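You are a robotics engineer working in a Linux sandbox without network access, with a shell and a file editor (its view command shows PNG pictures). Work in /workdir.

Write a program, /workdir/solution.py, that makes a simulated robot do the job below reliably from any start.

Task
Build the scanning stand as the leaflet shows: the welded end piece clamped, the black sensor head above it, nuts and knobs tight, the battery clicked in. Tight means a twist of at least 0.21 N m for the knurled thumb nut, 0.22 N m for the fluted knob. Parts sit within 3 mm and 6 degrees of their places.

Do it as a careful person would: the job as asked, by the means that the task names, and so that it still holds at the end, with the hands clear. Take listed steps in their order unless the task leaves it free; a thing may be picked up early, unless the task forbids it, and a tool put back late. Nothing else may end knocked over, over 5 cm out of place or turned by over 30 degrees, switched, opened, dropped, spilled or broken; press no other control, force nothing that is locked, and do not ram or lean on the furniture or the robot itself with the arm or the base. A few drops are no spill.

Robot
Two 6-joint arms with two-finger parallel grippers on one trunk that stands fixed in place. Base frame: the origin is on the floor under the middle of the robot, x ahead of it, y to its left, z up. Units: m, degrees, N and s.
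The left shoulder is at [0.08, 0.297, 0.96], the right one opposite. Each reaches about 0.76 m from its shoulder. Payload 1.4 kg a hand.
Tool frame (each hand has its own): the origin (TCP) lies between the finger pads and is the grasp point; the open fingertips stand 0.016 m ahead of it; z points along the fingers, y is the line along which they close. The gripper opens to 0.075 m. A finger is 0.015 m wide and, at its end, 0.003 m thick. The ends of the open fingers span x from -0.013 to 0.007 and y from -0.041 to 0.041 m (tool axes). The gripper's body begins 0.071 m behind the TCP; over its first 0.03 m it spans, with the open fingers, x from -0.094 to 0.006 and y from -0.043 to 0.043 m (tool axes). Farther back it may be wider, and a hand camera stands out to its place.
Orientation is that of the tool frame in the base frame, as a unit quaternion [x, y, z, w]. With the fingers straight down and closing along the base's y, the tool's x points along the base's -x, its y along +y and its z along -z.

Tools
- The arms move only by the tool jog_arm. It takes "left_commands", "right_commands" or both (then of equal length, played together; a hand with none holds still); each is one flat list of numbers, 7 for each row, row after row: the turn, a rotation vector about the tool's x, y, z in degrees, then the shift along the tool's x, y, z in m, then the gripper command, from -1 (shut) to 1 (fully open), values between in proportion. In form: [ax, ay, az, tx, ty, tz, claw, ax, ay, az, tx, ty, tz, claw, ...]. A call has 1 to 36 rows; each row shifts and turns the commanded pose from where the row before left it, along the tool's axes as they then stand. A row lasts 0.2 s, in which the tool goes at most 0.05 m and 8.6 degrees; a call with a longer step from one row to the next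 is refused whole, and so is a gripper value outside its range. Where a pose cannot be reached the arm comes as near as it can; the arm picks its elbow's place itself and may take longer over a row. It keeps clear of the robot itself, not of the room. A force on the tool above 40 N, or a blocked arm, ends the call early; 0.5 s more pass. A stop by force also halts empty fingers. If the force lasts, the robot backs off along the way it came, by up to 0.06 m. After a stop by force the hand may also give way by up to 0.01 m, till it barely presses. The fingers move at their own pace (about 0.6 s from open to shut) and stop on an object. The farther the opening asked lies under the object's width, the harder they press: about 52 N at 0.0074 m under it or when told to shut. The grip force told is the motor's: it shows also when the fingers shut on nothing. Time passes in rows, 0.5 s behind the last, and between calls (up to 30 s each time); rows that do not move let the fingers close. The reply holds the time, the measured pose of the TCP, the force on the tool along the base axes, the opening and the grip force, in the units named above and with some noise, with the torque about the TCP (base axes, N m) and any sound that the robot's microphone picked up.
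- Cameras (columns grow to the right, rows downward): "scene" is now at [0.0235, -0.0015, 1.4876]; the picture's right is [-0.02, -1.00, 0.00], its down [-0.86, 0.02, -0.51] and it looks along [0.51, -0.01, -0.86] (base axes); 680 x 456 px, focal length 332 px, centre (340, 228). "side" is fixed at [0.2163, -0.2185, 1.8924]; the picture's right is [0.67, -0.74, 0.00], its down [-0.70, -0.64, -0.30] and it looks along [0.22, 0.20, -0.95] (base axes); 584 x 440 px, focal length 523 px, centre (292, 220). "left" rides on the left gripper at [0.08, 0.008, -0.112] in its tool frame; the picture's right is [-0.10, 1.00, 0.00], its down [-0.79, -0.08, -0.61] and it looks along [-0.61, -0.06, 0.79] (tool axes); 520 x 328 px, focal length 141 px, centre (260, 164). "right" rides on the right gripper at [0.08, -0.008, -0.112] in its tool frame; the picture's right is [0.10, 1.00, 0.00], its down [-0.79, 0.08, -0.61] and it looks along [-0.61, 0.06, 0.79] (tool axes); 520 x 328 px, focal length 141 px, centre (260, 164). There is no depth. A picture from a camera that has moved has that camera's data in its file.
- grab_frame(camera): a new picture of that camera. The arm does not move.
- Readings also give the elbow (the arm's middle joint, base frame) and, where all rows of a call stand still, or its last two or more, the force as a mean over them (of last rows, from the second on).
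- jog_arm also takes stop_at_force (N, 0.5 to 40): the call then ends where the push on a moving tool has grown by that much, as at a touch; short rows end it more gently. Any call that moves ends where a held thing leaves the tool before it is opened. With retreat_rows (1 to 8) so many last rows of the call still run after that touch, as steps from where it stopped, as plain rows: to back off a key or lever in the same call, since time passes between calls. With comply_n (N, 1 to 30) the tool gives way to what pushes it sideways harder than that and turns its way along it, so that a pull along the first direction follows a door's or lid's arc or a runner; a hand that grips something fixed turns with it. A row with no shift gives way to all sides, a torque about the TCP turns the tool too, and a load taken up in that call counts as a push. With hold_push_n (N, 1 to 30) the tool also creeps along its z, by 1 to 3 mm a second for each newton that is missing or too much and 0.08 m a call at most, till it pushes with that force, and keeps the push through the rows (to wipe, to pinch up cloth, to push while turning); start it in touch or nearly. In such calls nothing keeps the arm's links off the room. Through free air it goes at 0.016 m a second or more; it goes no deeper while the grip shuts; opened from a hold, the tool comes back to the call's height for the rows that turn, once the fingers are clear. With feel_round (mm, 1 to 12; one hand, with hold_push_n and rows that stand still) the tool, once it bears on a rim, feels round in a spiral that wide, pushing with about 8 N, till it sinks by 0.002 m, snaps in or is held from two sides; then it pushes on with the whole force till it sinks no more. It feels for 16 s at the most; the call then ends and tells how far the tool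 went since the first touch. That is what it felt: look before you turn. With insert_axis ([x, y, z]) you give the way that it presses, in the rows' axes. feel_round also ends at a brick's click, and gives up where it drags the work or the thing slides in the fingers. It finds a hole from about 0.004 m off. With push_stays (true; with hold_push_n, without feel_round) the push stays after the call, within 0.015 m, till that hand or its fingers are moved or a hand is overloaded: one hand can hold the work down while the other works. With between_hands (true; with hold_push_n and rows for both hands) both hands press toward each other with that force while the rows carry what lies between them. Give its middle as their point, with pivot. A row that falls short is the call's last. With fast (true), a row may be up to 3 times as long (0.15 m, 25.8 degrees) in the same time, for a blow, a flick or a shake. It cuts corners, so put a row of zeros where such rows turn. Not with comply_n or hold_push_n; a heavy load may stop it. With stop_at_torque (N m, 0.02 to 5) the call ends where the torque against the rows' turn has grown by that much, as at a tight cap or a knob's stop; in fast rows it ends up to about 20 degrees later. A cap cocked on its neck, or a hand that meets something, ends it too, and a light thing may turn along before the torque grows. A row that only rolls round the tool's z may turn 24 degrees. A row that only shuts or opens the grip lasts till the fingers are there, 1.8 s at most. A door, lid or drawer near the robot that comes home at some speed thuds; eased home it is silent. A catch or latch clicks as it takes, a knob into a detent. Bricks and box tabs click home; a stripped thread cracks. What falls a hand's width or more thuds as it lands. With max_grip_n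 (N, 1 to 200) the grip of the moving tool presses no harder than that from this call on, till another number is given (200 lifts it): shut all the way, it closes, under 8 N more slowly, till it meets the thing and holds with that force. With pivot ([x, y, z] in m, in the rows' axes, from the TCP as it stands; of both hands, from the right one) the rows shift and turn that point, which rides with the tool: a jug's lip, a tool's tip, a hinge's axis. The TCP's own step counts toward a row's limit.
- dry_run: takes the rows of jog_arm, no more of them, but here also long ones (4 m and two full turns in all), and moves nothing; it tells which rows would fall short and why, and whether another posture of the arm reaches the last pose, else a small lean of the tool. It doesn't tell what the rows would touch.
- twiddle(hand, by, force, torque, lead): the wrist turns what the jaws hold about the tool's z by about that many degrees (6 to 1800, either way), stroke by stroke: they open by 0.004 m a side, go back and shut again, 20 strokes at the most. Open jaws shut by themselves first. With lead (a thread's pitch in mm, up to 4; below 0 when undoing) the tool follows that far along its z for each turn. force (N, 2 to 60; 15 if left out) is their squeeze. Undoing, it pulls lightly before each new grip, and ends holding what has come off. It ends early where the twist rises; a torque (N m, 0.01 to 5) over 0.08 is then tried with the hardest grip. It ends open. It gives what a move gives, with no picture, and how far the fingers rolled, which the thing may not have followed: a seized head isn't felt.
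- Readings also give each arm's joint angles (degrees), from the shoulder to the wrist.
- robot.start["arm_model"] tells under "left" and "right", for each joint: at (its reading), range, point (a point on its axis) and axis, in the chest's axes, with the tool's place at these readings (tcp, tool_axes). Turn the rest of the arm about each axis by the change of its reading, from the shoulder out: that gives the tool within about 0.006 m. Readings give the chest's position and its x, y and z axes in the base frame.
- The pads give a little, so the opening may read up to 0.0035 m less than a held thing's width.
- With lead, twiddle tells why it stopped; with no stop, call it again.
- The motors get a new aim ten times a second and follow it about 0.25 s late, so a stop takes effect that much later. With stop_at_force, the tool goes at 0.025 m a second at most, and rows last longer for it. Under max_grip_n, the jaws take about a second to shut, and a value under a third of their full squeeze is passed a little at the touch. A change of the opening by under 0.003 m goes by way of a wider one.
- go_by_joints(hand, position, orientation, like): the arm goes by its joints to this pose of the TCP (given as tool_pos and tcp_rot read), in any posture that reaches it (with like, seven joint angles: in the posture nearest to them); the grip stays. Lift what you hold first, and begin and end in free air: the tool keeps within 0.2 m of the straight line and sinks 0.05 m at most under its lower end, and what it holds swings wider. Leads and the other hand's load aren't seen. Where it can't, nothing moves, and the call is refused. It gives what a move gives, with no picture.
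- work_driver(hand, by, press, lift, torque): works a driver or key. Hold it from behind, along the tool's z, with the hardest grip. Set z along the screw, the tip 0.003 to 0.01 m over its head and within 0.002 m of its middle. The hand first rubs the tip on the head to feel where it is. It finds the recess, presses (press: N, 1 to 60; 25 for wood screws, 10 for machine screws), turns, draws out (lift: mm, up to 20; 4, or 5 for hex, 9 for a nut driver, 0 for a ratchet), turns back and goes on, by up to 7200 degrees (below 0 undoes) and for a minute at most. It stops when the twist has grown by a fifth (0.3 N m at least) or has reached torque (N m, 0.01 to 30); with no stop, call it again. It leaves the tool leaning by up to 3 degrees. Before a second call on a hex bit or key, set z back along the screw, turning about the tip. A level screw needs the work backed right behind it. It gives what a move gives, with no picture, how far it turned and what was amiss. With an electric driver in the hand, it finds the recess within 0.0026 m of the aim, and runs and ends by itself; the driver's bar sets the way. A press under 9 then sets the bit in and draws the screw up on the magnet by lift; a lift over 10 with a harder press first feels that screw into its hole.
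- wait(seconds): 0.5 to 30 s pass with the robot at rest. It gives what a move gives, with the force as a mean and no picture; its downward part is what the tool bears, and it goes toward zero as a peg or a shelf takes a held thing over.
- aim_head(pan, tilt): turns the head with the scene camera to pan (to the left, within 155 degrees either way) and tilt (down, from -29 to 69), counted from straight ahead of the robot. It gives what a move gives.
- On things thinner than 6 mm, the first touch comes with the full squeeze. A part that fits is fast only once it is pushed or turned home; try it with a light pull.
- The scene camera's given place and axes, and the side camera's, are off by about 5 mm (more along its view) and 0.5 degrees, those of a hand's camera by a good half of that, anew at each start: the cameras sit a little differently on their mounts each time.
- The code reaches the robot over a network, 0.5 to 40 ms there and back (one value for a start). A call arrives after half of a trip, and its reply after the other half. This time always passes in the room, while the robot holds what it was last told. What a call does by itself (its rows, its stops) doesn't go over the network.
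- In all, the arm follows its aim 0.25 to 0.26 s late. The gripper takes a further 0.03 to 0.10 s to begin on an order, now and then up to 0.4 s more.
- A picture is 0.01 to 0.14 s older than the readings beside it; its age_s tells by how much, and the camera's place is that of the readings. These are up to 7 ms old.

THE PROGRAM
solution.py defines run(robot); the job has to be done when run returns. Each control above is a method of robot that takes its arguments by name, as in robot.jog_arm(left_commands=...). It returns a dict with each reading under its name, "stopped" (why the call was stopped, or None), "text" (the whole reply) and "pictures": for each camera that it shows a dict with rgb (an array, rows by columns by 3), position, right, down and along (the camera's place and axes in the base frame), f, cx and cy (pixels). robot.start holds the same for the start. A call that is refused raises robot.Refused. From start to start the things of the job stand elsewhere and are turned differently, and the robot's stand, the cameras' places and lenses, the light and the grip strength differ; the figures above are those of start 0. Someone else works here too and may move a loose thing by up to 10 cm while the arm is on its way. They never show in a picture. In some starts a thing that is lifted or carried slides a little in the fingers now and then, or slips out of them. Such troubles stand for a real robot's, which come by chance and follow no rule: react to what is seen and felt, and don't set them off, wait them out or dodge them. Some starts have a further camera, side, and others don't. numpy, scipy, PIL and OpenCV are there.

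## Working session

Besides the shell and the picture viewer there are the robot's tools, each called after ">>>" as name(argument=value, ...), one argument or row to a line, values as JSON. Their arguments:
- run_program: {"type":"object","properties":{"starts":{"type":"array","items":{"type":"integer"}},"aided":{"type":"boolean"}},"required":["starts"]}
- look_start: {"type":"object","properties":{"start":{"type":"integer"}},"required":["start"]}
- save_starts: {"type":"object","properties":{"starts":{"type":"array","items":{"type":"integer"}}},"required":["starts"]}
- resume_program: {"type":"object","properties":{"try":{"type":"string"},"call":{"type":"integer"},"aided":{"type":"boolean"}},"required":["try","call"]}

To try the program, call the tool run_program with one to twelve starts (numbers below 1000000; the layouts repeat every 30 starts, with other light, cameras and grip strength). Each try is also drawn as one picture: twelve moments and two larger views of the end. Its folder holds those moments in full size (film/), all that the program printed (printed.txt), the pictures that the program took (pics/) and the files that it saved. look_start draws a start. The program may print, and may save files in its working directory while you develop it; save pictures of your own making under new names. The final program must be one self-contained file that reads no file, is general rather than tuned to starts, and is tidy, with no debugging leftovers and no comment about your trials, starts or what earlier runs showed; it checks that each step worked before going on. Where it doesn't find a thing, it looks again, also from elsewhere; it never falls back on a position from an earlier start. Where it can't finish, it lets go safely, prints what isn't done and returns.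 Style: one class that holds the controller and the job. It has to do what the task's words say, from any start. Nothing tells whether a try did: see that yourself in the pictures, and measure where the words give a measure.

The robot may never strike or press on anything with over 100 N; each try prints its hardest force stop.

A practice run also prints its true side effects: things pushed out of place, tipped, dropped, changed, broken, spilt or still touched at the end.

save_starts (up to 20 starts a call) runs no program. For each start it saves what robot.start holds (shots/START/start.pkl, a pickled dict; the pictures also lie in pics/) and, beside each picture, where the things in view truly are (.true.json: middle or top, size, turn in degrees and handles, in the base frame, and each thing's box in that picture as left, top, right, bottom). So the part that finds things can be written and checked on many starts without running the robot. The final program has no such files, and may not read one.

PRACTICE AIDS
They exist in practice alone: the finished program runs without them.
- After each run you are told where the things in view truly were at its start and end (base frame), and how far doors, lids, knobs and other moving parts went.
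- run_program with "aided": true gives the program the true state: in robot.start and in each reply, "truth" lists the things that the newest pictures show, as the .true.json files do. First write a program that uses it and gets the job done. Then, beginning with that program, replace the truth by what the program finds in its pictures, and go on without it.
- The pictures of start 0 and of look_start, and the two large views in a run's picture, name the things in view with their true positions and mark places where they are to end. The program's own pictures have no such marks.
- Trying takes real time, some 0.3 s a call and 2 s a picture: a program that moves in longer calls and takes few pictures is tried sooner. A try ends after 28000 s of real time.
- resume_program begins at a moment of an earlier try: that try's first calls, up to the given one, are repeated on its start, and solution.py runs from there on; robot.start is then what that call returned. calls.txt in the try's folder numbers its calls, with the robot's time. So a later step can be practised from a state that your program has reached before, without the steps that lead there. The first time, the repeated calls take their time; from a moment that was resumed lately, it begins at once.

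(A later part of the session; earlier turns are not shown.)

```bash
cd /workdir/dev; cat p50_parts.py p60_spot.py
```

```text
# ------------------------------------------------------------------- kit
# The bench's axes have their origin on the table top under the middle of the base plate.

DECK = 22
BLACK_RINGS = [(27, -50), (27, 50), (-27, 0)]
YELLOW_RINGS = [(-27, -50), (-27, 50)]
WHITE_RINGS = [(62, -100), (-62, 100)]
SPARE_HOLES = [(62, 0), (-62, 0), (62, 100), (-62, -100)]
SCREWS = [(x, y) for x in (-76, 76) for y in (-156, 156)]
UNEVEN = np.array([(*at, 0) for at in BLACK_RINGS + YELLOW_RINGS + WHITE_RINGS + SPARE_HOLES
                   + SCREWS]) * MM

PLATE = joined(
    box(180, 340, 0.5, DECK, step=3),
    *[circle(11.45, DECK, *at) for at in BLACK_RINGS + YELLOW_RINGS + WHITE_RINGS],
    *[circle(5.1, DECK, *at) for at in YELLOW_RINGS + WHITE_RINGS + SPARE_HOLES],
    *[painted('black', box(31.2, 31.2, DECK, 52, y=148 * s), window(18.5, 18.5, 52, y=148 * s),
              *[box(3.8, 13.3, DECK, 29.5, x, 103 * s) for x in (13.8, -13.8)]) for s in SIDES],
    *[lathed((3.8, DECK), (3.8, 64), y=84 * s) for s in SIDES])
TABLE = joined(box(712, 1280, -40, 0, x=124, step=99))
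LEAFLET = joined(box(2, 420, 0, 297, x=1, step=3))
RACKS = joined(
    box(88.5, 184, 0, 20, -121, 310, step=3),
    box(95, 12, 0, 16.5, 7.5, 371.5), box(95, 12, 0, 16.5, 7.5, 392),
    box(38, 102, 0, 4, 113, 318), *[box(28.5, 28.5, 4, 27, 113, 318 + 32 * s) for s in SIDES],
    box(12, 180, 0, 4, -156), *[box(70, 12, 0, 14, -156, 90 * s) for s in SIDES])
POST_RACK = pose([(113 * MM, (318 + 32 * s) * MM, 4 * MM) for s in SIDES])
BRIDGE_RACK = pose((-156 * MM, 0, 14 * MM), 90 * Z)

# What has the colour of a part on the plate and the racks without being one.
DARK_MARKS = joined(
    *[lathed((11.5, DECK - 1), (11.5, DECK), x=x, y=y) for x, y in BLACK_RINGS],
    *[lathed((5.5, DECK - 1), (5.5, DECK), x=x, y=y)
      for x, y in YELLOW_RINGS + WHITE_RINGS + SPARE_HOLES + SCREWS
      + [(x, y) for x in (-145, -97) for y in (239, 287, 335, 383)]],
    *[piece for s in SIDES for piece in (box(31.5, 31.5, DECK, 52, y=148 * s),
                                         box(32, 13.5, DECK, 29.5, y=103 * s))],
    box(95, 9, 0, 16.5, 7.5, 382))
YELLOW_MARKS, WHITE_MARKS = (
    joined(*[lathed((11.5, DECK - 1), (11.5, DECK), x=x, y=y) for x, y in rings])
    for rings in (YELLOW_RINGS, WHITE_RINGS))
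MARKS = {'black': [DARK_MARKS], 'olive': [DARK_MARKS], 'brass': [YELLOW_MARKS],
         'orange': [YELLOW_MARKS], 'white': [WHITE_MARKS]}


def grips(height, width, ways=(0,), xs=(0,), y=0, bite=8, cost=0.0, tilts=range(-63, 73, 9)):
    """Grips at these points of a part, which the fingertips pass by the bite.

    The hand leans by each of the tilts toward each of the ways.
    """
    return [Record(width=width * MM, cost=cost, point=np.array([x, y, height]) * MM, firm=True,
                   tool=pose(np.array([x, y, height]) * MM, way * Z) @ spin(Y, 180 - tilt)
                   @ pose((MM, 0, (bite - 16) * MM)))
            for x in xs for way in ways for tilt in tilts]


def peg_grips(width):
    """Grips on a peg that stands, lies, or stands on its head."""
    return (grips(25, width, bite=6.5)
            + grips(23, width, bite=2, cost=0.3, tilts=(-54, -45, -36, 36, 45, 54))
            + grips(21, width, bite=4.5, cost=0.3, tilts=(-105, -90, -75, 75, 90, 105, 180))
            + grips(6, 10, bite=2, cost=0.5, tilts=(-135, -126, -120, 120, 126, 135))
            + grips(4, 10, bite=2, cost=1, tilts=(-90, -75, 75, 90)))


def skin_of(shape, step=1.2 * MM):
    """Points all over the surface of a shape."""
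    low, high = shape.points.min(0), shape.points.max(0)
    points = corners_of(*[np.arange(a + 1e-4, b, step) for a, b in zip(low, high)])
    outside = np.min([(points @ one.planes[:, :3].T + one.planes[:, 3]).max(1)
                      for one in shape.solids], 0)
    return np.r_[points[(outside < 0) & (outside > -step)], shape.edges[:, :3]]


def pinch(skin, tool):
    """The grip, if any, that the fingers get on this surface; a skewed one only does to drag."""
    points = apply(inverse(tool), skin)
    least = np.interp(-points[:, 2], -FINGER[:, 0] * MM, FINGER[:, 1] * MM)
    inside = np.min([points[:, 0] - least, 6.5 * MM - points[:, 0], 0.016 - points[:, 2]], 0)
    inner, outer = points[inside > 2.5 * MM], points[inside > -MM]
    if len(inner) < 10:
        return None
    ends = np.array([inner[s * inner[:, 1] > (s * inner[:, 1]).max() - MM].mean(0) for s in SIDES])
    width, middle, span = np.ptp(outer[:, 1]), ends.mean(0), np.ptp(inner[:, 1])
    if not 0.01 < width < min(0.062, span + 1.5 * MM) or angle(ends[0] - ends[1], Y) > 25:
        return None
    near = points[np.linalg.norm((points - middle)[:, ::2], axis=1) < 0.012]
    rocked = unit(Y + np.array([lean * axis for lean in (0.14, 0.4) for axis in (X, -X, Z, -Z)]))
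    skewed = np.ptp(near @ rocked.T, axis=0).min() < np.ptp(near[:, 1]) - 0.8 * MM
    return Record(width=width, point=apply(tool, middle), tool=tool @ pose(middle[1] * Y),
                  cost=1.3 + 2 * skewed + (width - span) / MM + abs(middle[2] - 0.005) / 0.01,
                  firm=not skewed)


def entry(depth, lean=0, tip=(0, 0, 0), ways=range(0, 360, 30), thread=0):
    """How a part enters its seat: its tip meets the mouth at this depth above its end place.

    It is stroked over the mouth along one of the ways, leaning so that its low edge catches:
    forward for a peg, backward for a hole.
    """
    return Record(depth=depth * MM, lean=lean, tip=np.array(tip) * MM, thread=thread * MM,
                  ways=spin(Z, np.array(ways))[:, :3, 0])


def kind(shape, folds, weight, seats, entry, grips, rests=(0 * Y,)):
    """A sort of part.

    It looks alike so many times in a turn, and comes to rest tipped by the given rotation vectors.
    """
    tipped = pose(turn=rests)
    grips = [grip for grip in grips
             for balls in [hand_balls(0, round(grip.width / MM) + 8)]
             if room(apply(grip.tool, balls[:, :3]), balls[:, 3], [(shape, ORIGIN)]) > 0]
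    return Record(shape=shape, twins=spin(Z, np.arange(folds) * 360 / folds), round=folds == ROUND,
                  colour=next(one.colour for one in shape.solids if one.colour), grips=grips,
                  rests=shifted(tipped, -apply(tipped, shape.points).min(1) * Z), weight=weight,
                  seats=[pose(np.array(seat[:3]) * MM, seat[3] * Z) for seat in seats],
                  **vars(entry))


ROUND = 24
PEG_FOOT = DECK - 14
STEM = lathed((4.8, 0), (4.8, 14))
BOTH_WAYS, ACROSS, DIAGONALS = (0, 180), (90, 270), (45, 135, 225, 315)
FROM_BELOW = (-144, -135, -126, 126, 135, 144, 180)
PEGS = ('rest button', 'locating pin', 'reference target')
CARRIERS = ('sensor bridge', 'black sensor head')

# The parts in the leaflet's order.
KINDS = {
    'rest button': kind(
        joined(STEM, painted('black', lathed((9.85, 14.2), (9.85, 27.8)))),
        ROUND, 0.4, [(*at, PEG_FOOT, 0) for at in BLACK_RINGS], entry(14, 9),
        peg_grips(20), (0 * Y, 90 * Y, 70 * Y, 180 * Y)),
    'locating pin': kind(
        painted('brass', STEM, lathed((7.9, 14.2), (7.9, 27.6)),
                lathed((3.9, 27.6), (3.9, 34), (1.8, 41))),
        ROUND, 0.4, [(*at, PEG_FOOT, 0) for at in YELLOW_RINGS], entry(14, 9),
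        peg_grips(16), (0 * Y, 90 * Y)),
    'welded end piece': kind(
        painted('olive', box(130, 80, 0, 2.8), *[circle(4.4, 2.8, 50 * s, -27) for s in SIDES],
                box(56, 45, 2.8, 42.6, y=9.5), window(50, 39, 42.6, y=9.5)),
        1, 4.2, [(0, 0, 36, -90)], entry(13, tip=(0, -27, 0)),
        grips(28, 45, BOTH_WAYS, y=9.5, bite=12) + grips(28, 56, ACROSS, y=9.5, bite=12, cost=0.5)),
    'strap clamp': kind(
        painted('red', box(10, 22, 0, 16.8, x=-22), circle(4.5, 27, -3),
                solid(np.r_[corners_of((-27, 16), (-11, 11), (16.8, 27)),
                            corners_of((27,), (-8.9, 8.9), (16.8, 22.5))])),
        1, 1, [(0, -81, DECK, 90), (0, 81, DECK, -90)], entry(25, -8, (-3, 0, 17)),
        grips(22, 22, BOTH_WAYS, (-8,)) + grips(25, 22, BOTH_WAYS, (-8,), bite=6, cost=0.3),
        (21 * Y, 0 * Y, 90 * X, -90 * X, 180 * X)),
    'knurled thumb nut': kind(
        painted('brass', lathed((10.5, 0), (10.5, 5.3)), lathed((13.7, 5.3), (13.7, 16)),
                circle(4.15, 16)),
        ROUND, 0.6, [(0, -84, 49, 0), (0, 84, 49, 0)], entry(7.5, -8, thread=7.5),
        grips(11, 27) + grips(11, 27, bite=5, cost=0.3)
        + grips(9, 27, bite=2, cost=1, tilts=FROM_BELOW), (0 * Y, 90 * Y, 180 * Y)),
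    'reference target': kind(
        joined(STEM, lathed((4.2, 26), (4.2, 34)),
               painted('white', lathed((7.8, 14.3), (7.8, 26)), ball(12, 44))),
        ROUND, 0.4, [(*at, PEG_FOOT, 0) for at in WHITE_RINGS], entry(14, 9),
        grips(44, 24, tilts=range(-135, 136, 9)), (0 * Y, 81 * Y, 48 * Y)),
    'square post': kind(
        joined(painted('steel', box(18, 18, 0, 152)), lathed((3.8, 152), (3.8, 173))),
        4, 1.5, [(0, -148, DECK, 0), (0, 148, DECK, 0)], entry(30, 5, ways=DIAGONALS),
        grips(135, 18, bite=16) + grips(100, 18, bite=16), (0 * Y, 90 * Y)),
    'sensor bridge': kind(
        painted('blue', box(324, 56, 0, 8, step=3), circle(18, 8),
                *[joined(box(4.2, 40, 8, 16, 44 * s), circle(4.3, 8, 148 * s)) for s in SIDES]),
        2, 3.7, [(0, 0, 174, 90)], entry(21, -8, ways=ACROSS),
        grips(4, 56, bite=12) + grips(6, 56, bite=5, cost=1)
        + grips(4, 56, xs=(-25, 25), bite=12, cost=3)
        + grips(15, 4, (90,), (-44, 44), bite=1.5, cost=3.5)),
    'fluted knob': kind(
        painted('black', lathed((8.4, 0), (8.4, 7.7)),
                lathed((16.5, 7.7), (16.5, 18), (11.5, 20.2), (3, 22))),
        ROUND, 0.3, [(0, -148, 182, 0), (0, 148, 182, 0)], entry(6, -8, thread=7),
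        grips(13, 33, bite=9) + grips(13, 33, bite=5, cost=0.3)
        + grips(12, 33, bite=3, cost=1, tilts=FROM_BELOW), (0 * Y, 90 * Y, 38 * Y, 180 * Y)),
    'black sensor head': kind(
        joined(lathed((15, 0), (15, 22)), box(80, 49.5, 22, 31),
               painted('black', box(78, 49, 31, 73), box(51.2, 38.7, 73, 80.5),
                       window(45.2, 33, 80.5))),
        2, 3, [(0, 0, 160, 90)], entry(22),
        grips(55, 50, bite=14) + grips(65, 50, bite=9, cost=0.5)
        + grips(62, 50, xs=(-20, 20), bite=14, cost=2) + grips(82, 51, (90,), bite=4, cost=4)
        + grips(48, 50, xs=(-15, 15), cost=1, tilts=(-135, -117, -90, 90, 117, 135))
        + grips(77, 51, (90,), bite=3, cost=4, tilts=(-75, -60, -45, 45, 60, 75)),
        (0 * Y, 90 * Y, 90 * X, 180 * X)),
    'battery': kind(
        joined(painted('orange', box(43.6, 31.3, 0.5, 27.5)),
               *[box(32, 0.2, 12, 24, y=15.7 * s) for s in SIDES]),
        2, 0.6, [(0, 0, 234.5, 90)], entry(6, 5, ways=DIAGONALS),
        grips(21, 32, bite=10) + grips(21, 44, (90,), bite=10) + grips(22, 32, cost=0.3)
        + grips(22, 44, (90,), cost=0.3)
        + grips(11, 44, (90,), cost=1, tilts=FROM_BELOW),
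        (0 * Y, 90 * X, 90 * Y, 180 * X)),
}

# --------------------------------------------------------- spotting parts

def ramp(values, none, full):
    return np.clip((values - none) / (full - none), 0, 1)


def cover(view, bodies, colour=None):
    """The pixels that these bodies, or their solids of one colour, take up."""
    mask = np.zeros(view.rgb.shape[:2], np.uint8)
    for shape, frame in bodies:
        eye = apply(inverse(frame), view.pose[:3, 3])
        for one in sorted(shape.solids, key=lambda one: -np.linalg.norm(one.middle - eye)):
            pixels, depth = project(view, apply(frame, one.corners))
            if depth.max() > 0.01:
                corners = cv2.convexHull(np.int32(pixels.clip(-1e4, 1e4) * 16))
                cv2.fillConvexPoly(mask, corners, int(colour in (None, one.colour)), shift=4)
    return mask


def grown(mask, pixels):
    return cv2.dilate(mask, cv2.getStructuringElement(cv2.MORPH_ELLIPSE, (2 * pixels + 1,) * 2))


def colour_maps(view, screens):
    """For each colour of the kit, how much each pixel has it, judged against the table's wood."""
    spots = corners_of(np.arange(-0.21, 0.4, 0.02), np.arange(-0.57, 0.58, 0.02), (0.002,))
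    pixels, depth = project(view, spots)
    bare = in_picture(view, pixels) & (depth > 0.03) & ~hidden(view.pose[:3, 3], spots, screens, 0)
    wood = sample(view.rgb, pixels[None, bare])[0] if bare.any() else view.rgb.reshape(-1, 3)
    red, green, blue = np.moveaxis(np.log(view.rgb / np.median(wood + 1, 0) + 0.04), 2, 0)
    blur = [cv2.GaussianBlur(one, (0, 0), 0.7) for one in (green - red, blue - green)]
    light, (greener, bluer) = np.maximum(red, green - 0.15), blur
    black = (ramp(light - 0.5 * (bluer + greener).clip(0, 0.4), -0.55, -0.95)
             * ramp(greener, -0.4, -0.2) * ramp(greener, 0.6, 0.4) * ramp(bluer, -0.45, -0.2))
    gleam = -grown(-grown(black, 4), 4) * ramp(bluer + greener, 0.1, 0.25)
    brass = ramp(bluer, -0.22, -0.5) * ramp(greener, -0.48, -0.36) * ramp(greener, 0.12, 0.04)
    return {
        'black': np.maximum(black, gleam),
        'brass': np.maximum(brass, -grown(-grown(brass, 3), 3) * ramp(light, 0.1, 0.3)),
        'red': ramp(greener, -0.25, -0.5) * ramp(bluer, -0.45, -0.25),
        'orange': ramp(greener, -0.08, -0.2) * ramp(bluer, -0.04, -0.2),
        'steel': ramp(bluer + greener, 0.04, 0.14) * ramp(light, -1, -0.7),
        'white': ramp(np.maximum(bluer, bluer / 2 + 1.5 * greener), 0.06, 0.18)
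        * ramp(light, -0.7, -0.3) * ramp(greener, 0.5, 0.35),
        'olive': np.maximum(ramp(greener - 0.55 * bluer, 0.05, 0.11) * ramp(greener, 0.02, 0.07),
                            ramp(light, -0.6, -1) * ramp(bluer, 0.15, 0))
        * ramp(greener, 0.45, 0.3) * ramp(greener, -0.25, -0.1),
        'blue': ramp(greener, 0.33, 0.55)}


def on_table(points, margin):
    """Which points lie over the table, grown by the margin, short of its far corners."""
    off = (points - TABLE.middle)[..., :2]
    return ((np.abs(off) < TABLE.solids[0].half[:2] + margin).all(-1)
            & (off[..., 0] + np.abs(off[..., 1]) < 0.8))


def evidence(view, bodies):
    """For each colour: 1 where it shows unexplained, -1 where not, near 0 where things confuse."""
    fixed = [(PLATE, ORIGIN), (RACKS, ORIGIN)]
    rows, columns = np.indices(view.rgb.shape[:2])
    beyond, border = (~on_table(ray_to_height(view, np.dstack([columns, rows]), height), margin)
                      for height, margin in ((0.015, 0.01), (0, -0.015)))
    grey = (grown(cover(view, fixed), 2) > 0) | border
    taken = (grown(cover(view, bodies), 2) > 0) | beyond
    maps = {}
    for colour, share in view.colours.items():
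        marks = [(shape, ORIGIN) for shape in MARKS.get(colour, ())]
        busy = taken | (grown(cover(view, marks), 2) > 0)
        confusing = busy | grey & (colour in ('white', 'steel', 'olive'))
        trust = np.where(share > 0.5, np.where(confusing, 0.1, 1), np.where(busy, 0.3, 1))
        maps[colour] = np.float32((2 * share - 1) * trust)
    return maps


def likeness(view, maps, kind, frame, screens=(), slide=0.0):
    """How much the picture looks like the part at this pose, up to about 2.

    The part may slide level by this share of its size in the picture; its best pose comes second.
    """
    middle = apply(frame, kind.shape.middle)
    pixels, depth = project(view, apply(frame, kind.shape.points))
    places, tangents = outline(view, kind.shape, frame, screens, 100)
    if depth.min() < 0.02 or len(places) < 6:
        return 0.0, frame
    corner, size = np.floor(pixels.min(0)) - 5, np.int32(np.ptp(pixels, axis=0)) + 12
    crop = Record(pose=view.pose, focal=view.focal, centre=view.centre - corner,
                  rgb=np.empty((*size[::-1], 0)))
    inside = cover(crop, [(kind.shape, frame)], kind.colour)
    whole = grown(cover(crop, [(kind.shape, frame)]), 1)
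    steps = np.linspace(-1, 1, 11) * slide * np.sqrt(whole.sum()) if slide else (0,)
    shifts = corners_of(steps, steps, (0,))[:, None, :2]

    def over(mask):
        spots = np.argwhere(mask)[:, ::-1] + corner
        return sample(maps[kind.colour], spots[::len(spots) // 250 + 1] + shifts)

    if not inside.any():
        return 0.0, frame
    frames = shifted(np.repeat(frame[None], len(shifts), 0), ray_to_height(
        view, project(view, middle)[0] + shifts[:, 0], middle[2]) - middle if slide else 0)
    mirrors_table = kind.colour == 'steel' and frame[2, 2] > 0.7
    score = (over(inside).clip(-0.1 if mirrors_table else -1, 1).mean(1)
             - 1.5 * over(grown(whole, 2) - whole).clip(0, 1).mean(1)
             + 1.5 * edge_support(view, frames, places, tangents, 1 if slide else 0))
    return score.max(), frames[np.argmax(score)]


def ground_height(points):
    """The height of the table, the plate or the peg block under these points."""
    heights = np.zeros(points.shape[:-1])
    for one in (PLATE.solids[0], RACKS.solids[0]):
        heights[(np.abs(points - one.middle) < one.half)[..., :2].all(-1)] = one.corners[:, 2].max()
    return heights


def higher_than(level, bodies):
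    """The bodies without those of their solids that end at this level or under it."""
    return [(Record(points=shape.points, solids=[
        one for one in shape.solids if apply(frame, one.corners)[:, 2].max() > level + MM]), frame)
        for shape, frame in bodies]


def blobs(view, maps, kind, centre, reach):
    """The pixels and ground levels, within reach of the centre, where the part's colour gathers."""
    steps, found = np.arange(-reach, reach, 3 * MM), []
    for level in (0, DECK * MM):
        grid = corners_of(centre[0] + steps, centre[1] + steps, (level,))
        grid = grid.reshape(len(steps), len(steps), 3)
        pixels, depth = project(view, grid + min(kind.shape.middle[2], 0.035) * Z)
        share = sample(maps[kind.colour], pixels) * (in_picture(view, pixels) & (depth > 0.03))
        share = cv2.GaussianBlur(ramp(share, 0.12, 1), (0, 0), 0.45 * kind.shape.radius / (3 * MM),
                                 borderType=cv2.BORDER_CONSTANT)
        peaks = (share >= cv2.dilate(share, np.ones((5, 5)))) & (share > 0.08)
        if level:
            peaks &= ground_height(grid) > 0
        found += [(much, pixel, level) for much, pixel in zip(share[peaks], pixels[peaks])]
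    return [one[1:] for one in sorted(found, key=lambda one: -one[0])]


def rest_poses(kind, rests, step):
    """Poses in which the part can lie with its middle over the origin, and how odd each is."""
    for rest in rests:
        folds = len(kind.twins) if abs(rest[2, 2]) > 0.99 else 1
        odd = 0.25 * (rest[2, 2] < 0.9)
        for yaw in np.arange(0, 360 / folds - 1, min(2 * step, 30) if odd else step):
            frame = spin(Z, yaw) @ rest
            yield shifted(frame, -apply(frame, kind.shape.middle) * (1, 1, 0)), odd


def settled(shots, kind, frame, tip=1.0, rise=1.5 * MM):
    """The part's likeness and pose after a fit to these (view, maps, screens) shots."""
    freedom = np.diag([6 * MM, 6 * MM, rise, tip, tip, 12])
    frame = fit([(view, screens) for view, _, screens in shots], kind.shape, frame, freedom,
                (4, 3, 2, 2) if len(shots) > 1 else (3, 2, 2, 2)).pose
    return np.mean([likeness(view, maps, kind, frame, screens)[0]
                    for view, maps, screens in shots]), frame


def best_pose(shots, kind, pixel, level):
    """The likeness and pose of a part that rests on this level, with its colour at this pixel."""
    view, maps, _ = shots[0]
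    solids = [one for one in kind.shape.solids if one.colour]
    patch = np.average([one.middle for one in solids], 0, [one.half.prod() for one in solids])
    guesses = []
    for frame, odd in rest_poses(kind, kind.rests, 5 if kind.shape.radius > 0.085 else 15):
        at = apply(frame, patch)
        frame = shifted(frame, ray_to_height(view, pixel, at[2] + level) - at)
        endwise = abs(unit(view.pose[:3, 3] - frame[:3, 3]) @ frame[:3, 2])
        doubt = odd * (2 / len(shots) + 2 * ramp(endwise, 0.7, 0.9) / len(shots) ** 2)
        guesses.append((*likeness(view, maps, kind, frame, slide=0.35), doubt))
    guesses.sort(key=lambda one: one[2] - one[0])
    rise, fits = 10 * MM if kind.shape.radius > 0.1 else 1.5 * MM, []
    for score, frame, doubt in guesses[:4 * len(shots)]:
        if score >= guesses[0][0] - 0.5:
            frame = likeness(view, maps, kind, frame, slide=0.15)[1]
            score, frame = settled(shots, kind, frame, rise=rise)
            sunk = room(apply(frame, kind.shape.marks), 0, [(PLATE, ORIGIN)]) < -0.004
            fits.append((score - 0.15 * (level > 0) - 0.5 * sunk, frame, doubt))
    return (max(score - 0.2 * (doubt > 0) for score, _, doubt in fits),
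            max(fits, key=lambda one: one[0] - one[2])[1])


LIKELY = 0.7

# Large parts are looked for first, so that their patches are not taken for small ones.
SEARCH_ORDER = [('sensor bridge', 'welded end piece', 'battery'),
                ('black sensor head', 'strap clamp'),
                ('fluted knob', 'rest button', 'knurled thumb nut', 'locating pin',
                 'reference target'),
                ('square post',)]


def middle_of(part):
    return apply(part.pose, part.kind.shape.middle)


def top_of(part):
    return apply(part.pose, part.kind.shape.points)[:, 2].max()


def squaring(tools, part):
    """The least turns that make the fingers, at these tool poses, close square to a part."""
    across = tools[:, :3, 1]
    shares = across @ part.pose[:3, :3]
    kept = (1, 1, 0) if part.kind.round else np.eye(3)[np.abs(shares).argmax(1)]
    square = (shares * kept) @ part.pose[:3, :3].T
    return unit(np.cross(across, square)) * angle(across, square)[:, None]


def drawing(arm, part, grip, slides):
    """The tool's poses as it draws a part by these slides.

    A finger on top of the part gets steeper as soon as the arm's reach allows.
    """
    tool = part.pose @ grip.tool
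    most = 0 if grip.width else angle(tool[:3, 2], -Z) - 50
    turns = np.outer(np.linspace(0, most, 40), unit(np.cross(Z, tool[:3, 2])))
    tools = pose(slides)[:, None] @ about(apply(part.pose, grip.point), pose(turn=turns)) @ tool
    elbows = posture(arm, tools)[..., 2]
    return tools[np.arange(len(slides)), (elbows[:, 1:] > elbows[0, 0]).sum(1)]


def way_out(part, grip):
    """The way by which the open fingers leave a part: upward, but backward from a skewed grip."""
    return Z if grip.firm else unit((part.pose @ grip.tool)[:3, 2] * (-1, -1, 0))


def offset(part, frame):
    """How far the part's tip is from where it would be at this pose."""
    return apply(part.pose, part.kind.tip) - apply(frame, part.kind.tip)


def apart(a, b):
    """The level distance between points."""
    return np.linalg.norm((a - b)[..., :2], axis=-1)
```

```bash
cd /workdir/dev; cat p80_calib.py p81_find.py
```

```text
    # ----------------------------------------------------- calibrating

    def picture(self, camera):
        return view_of(self.robot.grab_frame(camera=camera)['pictures'][camera])

    def find_bench(self):
        """Clears the head camera's view, and finds the base plate in it."""
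        for arm in self.arms:
            self.sync(arm)
            self.glide(arm, self.parking(arm), step=0.035)
        for tilt in (56, 50, 62):
            self.read(self.robot.aim_head(pan=0, tilt=tilt))
            view = self.picture('scene')
            guess = sweep(view, PLATE, pose((0.52, 0, 0.74)), (0.2, 0.3, 12))
            best = fit([(view, [])], PLATE, guess, np.c_[LEVEL * 0.03, LEVEL_TURN * 5,
                                                         camera_freedom(view, guess[:3, 3])],
                       (5, 4, 3, 2, 2, 2), most=600)
            if best.found > 0.55:
                bench = pose(best.pose[:3, 3], heading(best.pose[:3, 0]) * Z)
                self.scene_pose = inverse(best.pose) @ view.pose
                for arm in self.arms:
                    arm.foot = inverse(bench) @ arm.stand
                    self.locate(arm)
                view.pose = self.scene_pose
                self.trunk = [(TRUNK, inverse(bench))]
                leaning = pose((0.22, 0, 0), 30 * Y)
                self.fixtures.append((LEAFLET, sweep(view, LEAFLET, leaning, (0.1, 0.2, 18))))
                return
        raise RuntimeError('the base plate is not to be seen')

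    def learn(self, arm, view, screens, shape, camera_for, far=False):
        """Corrects the arm's errors by how a known shape shows in a picture of its camera.

        camera_for gives the camera's pose in the shape's axes for given errors.
        """
        view.pose = camera_for(arm.errors)
        values, vectors = np.linalg.eigh(arm.spread / np.outer(DOUBT, DOUBT))
        root = DOUBT[:, None] * vectors * np.sqrt(values.clip(0, None))
        seeming = view.pose @ inverse(camera_for(arm.errors + 0.01 * root.T))
        turns = Rotation.from_matrix(seeming[:, :3, :3]).as_rotvec(degrees=True)
        freedom = 100 * np.c_[apply(seeming, shape.middle) - shape.middle, turns].T
        if far:
            best = search(view, screens, shape, ORIGIN, freedom)
        else:
            best = fit([(view, screens)], shape, ORIGIN, freedom, (5, 4, 3, 2, 2, 2), most=500)
        if best.count < 100 or best.found < 0.6 or np.linalg.norm(best.amounts) > 8:
            return False
        arm.errors = arm.errors + root @ best.amounts
        arm.spread = root @ np.linalg.solve(np.eye(len(root)) + best.told / 2, root.T)
        view.pose = camera_for(arm.errors)
        return True

    def look(self, arm, far=False):
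        """A picture from the hand, whose pose is corrected by what shows of the stand."""
        def on_hand(errors):
            return arm.mount @ small_motion(errors[..., MOUNT])

        view = self.picture(arm.name)
        if arm.mount is None:
            arm.mount = inverse(arm.stand @ chain(arm.joints)[-1]) @ view.pose
        if far:
            self.learn(arm, view, [], finger_outline(arm.gap), on_hand, far)
        self.forget(arm, 0.97)
        marks = [part for part in self.parts if part.seat is not None and part.name in CARRIERS]
        stand = joined(PLATE, *[moved(part.kind.shape, part.pose) for part in marks])
        screens = [(shape, frame) for shape, frame in self.bodies(arm)[2:] + arm_bodies(arm)[-1:]
                   if not any(frame is part.pose for part in marks)]
        if arm.part:
            screens.append((arm.part.kind.shape, arm.part.pose))
        view.anchored = self.learn(arm, view, screens, stand,
                                   lambda errors: true_tool(arm, errors) @ on_hand(errors), far)
        self.locate(arm)
        view.robot = [body for one in self.arms for body in arm_bodies(one)[-(one is arm):]]
        return view

    def overview(self):
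        """A picture from the head, with the arms out of the way."""
        for arm in self.arms:
            self.park(arm)
        view = self.picture('scene')
        view.pose = self.scene_pose
        view.robot = [body for arm in self.arms for body in arm_bodies(arm)]
        return view

    def viewpoints(self, arm, target, nearest, farthest, margin=0.025, without=None):
        """Tool poses, with room round them, from which the hand's camera sees this point."""
        count, uniform = 5000, self.chance.uniform
        swing = heading(target - arm.foot[:3, 3])
        tools = (spin(Z, swing + uniform(-80, 80, count)) @ spin(Y, uniform(-80, 0, count))
                 @ spin(Z, uniform(-90, 90, count)) @ FINGERS_DOWN)
        rays = unit(np.c_[uniform(-0.42, -0.1, count), uniform(-0.5, 0.5, count), np.ones(count)])
        spots = EYE + rays * uniform(nearest, farthest, (count, 1))
        tools = shifted(tools, target - np.einsum('nij,nj->ni', tools[:, :3, :3], spots))
        tools = tools[(leeway(arm, posture(arm, tools)) > 12) & (tools[:, 2, 3] > OVERHEAD)][:500]
        bodies = self.bodies(arm) + [(TABLE, pose((OVERHEAD - 0.02 - margin) * Z))]
        tools = tools[arm_room(arm, posture(arm, tools), WIDE_OPEN, bodies, enough=0.07) > margin]
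        seen = sum(~hidden(spot, apply(tools, EYE), self.bodies(arm, without), 0)
                   for spot in target + rim(12, 5, count=4) * MM)
        return tools[seen >= min(seen.max(initial=0), 3)]

    def calibrate(self, arm):
        """Looks at the base plate from unlike postures till the arm's errors are known."""
        seen = []
        for _ in range(16):
            tools = self.viewpoints(arm, 0.03 * Z, 0.2, 0.36, 0.03 if seen else 0.06)
            eyes = apply(tools, EYE)
            bent = posture(arm, tools)[:, 2] > STRAIGHT + 40 * (len(seen) < 3)
            tools = tools[bent & (angle(eyes, Z) < (65 if seen else 50))]
            postures = posture(arm, tools)
            if seen:
                merit = np.linalg.norm((postures[:, None] - seen) * (3, 1, 1, 1, 1, 0.5),
                                       axis=2).min(1)
            else:
                merit = -np.abs(postures[:, 4:]).sum(1)
            self.travel(arm, tools[np.argmax(merit)])
            if self.look(arm, far=True).anchored:
                seen.append(postures[np.argmax(merit)])
            if len(seen) == 7:
                return self.park(arm)
        raise RuntimeError(f'the {arm.name} camera does not find the base plate')

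    # --------------------------------------------------- finding parts

    def shots(self, views, without=None):
        """Each view with its colour evidence and with what may hide a part in it."""
        known = self.fixtures[3:] + [(part.kind.shape, part.pose) for part in self.parts
                                     if part is not without]
        shots = []
        for view in views:
            screens = self.fixtures[1:3] + known + view.robot
            if view.colours is None:
                view.colours = colour_maps(view, screens)
            shots.append((view, evidence(view, known + view.robot), screens))
        return shots

    def lacking(self, name):
        return len(KINDS[name].seats) - sum(part.name == name for part in self.parts)

    def spot(self, views, centre, reach, wanted, least=LIKELY):
        """Adds the parts of the wanted kinds that show within reach of the centre."""
        def add(name, score, frame):
            self.enlist(Record(name=name, kind=KINDS[name], pose=frame, seat=None, berthed=False),
                        score + 0.5 * len(views))

        for frame in POST_RACK if 'square post' in wanted else ():
            vacant = all(apart(part.pose[:3, 3], frame[:3, 3]) > 0.015 for part in self.parts)
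            if vacant and apart(frame[:3, 3], centre) < reach:
                score, frame = settled(self.shots(views), KINDS['square post'], frame)
                if score > 0.2:
                    add('square post', score + 1, frame)
        for names in SEARCH_ORDER:
            names = [name for name in names
                     if name in wanted and (self.lacking(name) or name != 'square post')]
            shots, found, taken = names and self.shots(views), [], []
            for name in names:
                kind = KINDS[name]
                for blob in blobs(*shots[0][:2], kind, centre, reach)[:len(kind.seats) * 5 - 2]:
                    score, frame = best_pose(shots, kind, *blob)
                    size = cover(views[0], [(kind.shape, frame)], kind.colour).sum() + 1
                    if score > least:
                        found.append((score + 0.3 * np.log(size), score, frame, name))
            for _, score, frame, name in sorted(found, key=lambda one: -one[0]):
                body = [(KINDS[name].shape, frame)]
                mask = cover(views[0], body)
                if (mask & cover(views[0], taken)).sum() < 0.35 * mask.sum():
                    add(name, score, frame)
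                    taken += body

    def loose(self, name=None):
        return [part for part in self.parts if part.seat is None and name in (None, part.name)
                and not any(part is arm.part for arm in self.arms)]

    def enlist(self, part, score):
        """Adds a part; if that makes one too many of its kind, the least sure one goes."""
        part.score = score
        self.parts.append(part)
        if self.lacking(part.name) < 0:
            self.drop_from_list(min(self.loose(part.name), key=lambda one: one.score))

    def drop_from_list(self, part):
        self.parts = [other for other in self.parts if other is not part]

    def lose(self, part, how):
        """Notes that a part has to be looked for anew, and ends the step under way."""
        self.drop_from_list(part)
        self.lost.setdefault(part.name, part)
        raise LookupError(f'the {part.name} {how}')

    def shows(self, views, part):
        """How much the views look like the part where it is thought to be."""
        return settled(self.shots(views, part), part.kind, part.pose)[0]

    def renew(self, views, centre, reach):
        """Finds the loose parts round this point afresh; hidden ones are kept as they were."""
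        stale = [part for part in self.loose() if apart(middle_of(part), centre) < reach]
        for part in stale:
            self.drop_from_list(part)
        colours = [part.kind.colour for part in stale]
        self.spot(views, centre, reach + 0.02, [name for name in KINDS if self.lacking(name)
                                                or KINDS[name].colour in colours])
        for part in stale:
            alone = all(apart(middle_of(part), middle_of(other)) > 0.02 for other in self.loose())
            if alone and self.lacking(part.name) and self.shows(views, part) > -0.35:
                part.score = 0
                self.parts.append(part)

    def measure(self, views, part):
        """Fits a part closely, and lets it lean or stand higher if the views ask for that."""
        shots, kind, middle = self.shots(views, part), part.kind, middle_of(part)
        steps = np.arange(-2, 5) * 0.005 if kind.shape.radius > 0.1 else (0,)
        starts = [*pose(np.outer(steps, unit(views[0].pose[:3, 3] - middle))),
                  about(middle, spin(Z, 180))]
        score, part.pose = max((settled(shots, kind, start @ part.pose, tip=0.3)
                                for start in starts), key=lambda one: one[0])
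        free_score, free = settled(shots, kind, part.pose, tip=15, rise=10 * MM)
        free_score, free = settled(shots, kind, free, tip=15, rise=10 * MM)
        if free_score > score and (angle(free[:3, 2], part.pose[:3, 2]) > 4 or len(steps) > 1):
            part.pose = free

    def take_turn(self, arm):
        """Gets the other arm out of this one's way."""
        for other in self.arms:
            if other is not arm:
                self.park(other)

    def close_views(self, point, size, without=None):
        """Two pictures of a place, from unlike sides, by the nearer hand."""
        arm = min(self.arms, key=lambda one: apart(one.foot[:3, 3], point))
        self.take_turn(arm)
        arm.opening, views = WIDE_OPEN, []
        tools = np.vstack([self.viewpoints(arm, point, near + size, near + size + 0.08,
                                           without=without) for near in (0.13, 0.21, 0.29)])
        if not len(tools):
            raise LookupError('no hand can look there')
        eyes = apply(tools, EYE) - point
        cost = (np.abs(angle(eyes, Z) - 33) / 20 + np.linalg.norm(eyes, axis=1) * 12
                + np.abs(posture(arm, tools) - arm.posture).max(1) / 150)
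        for _ in range(2):
            best = np.argmin(cost)
            self.travel(arm, tools[best])
            views.append(self.look(arm))
            cost += 3 * ramp(angle(eyes, eyes[best]), 50, 0)
        return views

    def follow_up(self, hint):
        """Takes a close look at what may be a part, and keeps it if it is one."""
        self.parts.append(hint)
        try:
            self.inspect(hint)
        except LookupError:
            self.drop_from_list(hint)

    def survey(self, name):
        """Looks for a missing part with the head, then with the hands where least has been seen."""
        spots = corners_of(np.arange(-0.21, 0.36, 0.02), np.arange(-0.6, 0.61, 0.02), (0.02,))
        spots[:, 2] += ground_height(spots)
        spots = spots[on_table(spots, 0)
                      & ~hidden(self.scene_pose[:3, 3], spots, self.fixtures[3:], 0)]
        doubt, missing = np.ones(len(spots)), self.lacking(name)
        last_seen = [self.lost[name]] if name in self.lost else []
        for part in last_seen:
            doubt[apart(spots, middle_of(part)) < 0.12] = 6
        views, centre, reach, followed = [self.overview()], 0.1 * X, 0.64, []
        for _ in range(16):
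            for view in views:
                known = len(self.parts)
                self.spot([view], centre, reach, [name], least=0.25)
                self.parts, hints = self.parts[:known], self.parts[known:] + last_seen
                for hint in sorted(hints, key=lambda one: not one.berthed):
                    if self.lacking(name) == missing and all(
                            apart(middle_of(hint), one) > 0.025 for one in followed):
                        followed.append(middle_of(hint))
                        self.follow_up(hint)
                if self.lacking(name) < missing:
                    return
                doubt[in_picture(view, project(view, spots)[0]) & (apart(spots, centre) < reach)
                      & ~hidden(view.pose[:3, 3], spots, self.bodies(alone=True) + view.robot,
                                0.004)] *= 0.15
            centre = spots[np.argmax((apart(spots[:, None], spots) < 0.08) @ doubt)]
            doubt[apart(spots, centre) < 0.08] *= 0.3
            views, reach = [], 0.2
            with suppress(LookupError):
                views = self.close_views(centre, 0.06)
        raise LookupError(f'a {name} is nowhere to be seen')

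    def inspect(self, part):
        """The part as it shows now, from close by, where it was last seen."""
        middle = middle_of(part)
        views = self.close_views(middle + 0.01 * Z, part.kind.shape.radius, part)
        score, part.pose = settled(self.shots(views, part), part.kind, part.pose)
        if not part.berthed or score < 0.45:
            self.drop_from_list(part)
            self.renew(views, middle, 0.06)
            if self.lacking(part.name):
                self.spot(views[::-1], middle, 0.05, [part.name], least=0.5)
            fresh = min((one for one in self.loose(part.name)
                         if apart(middle_of(one), middle) < 0.04),
                        key=lambda one: apart(middle_of(one), middle), default=None)
            if fresh is None and score < 0.55:
                self.lose(part, 'is not where it was')
            if fresh is None or fresh.score < score + 1:
                self.drop_from_list(fresh)
                self.enlist(part, score + 1)
            else:
                part = fresh
        self.measure(views, part)
        if not self.lacking(part.name):
            self.lost.pop(part.name, None)
        return part
```

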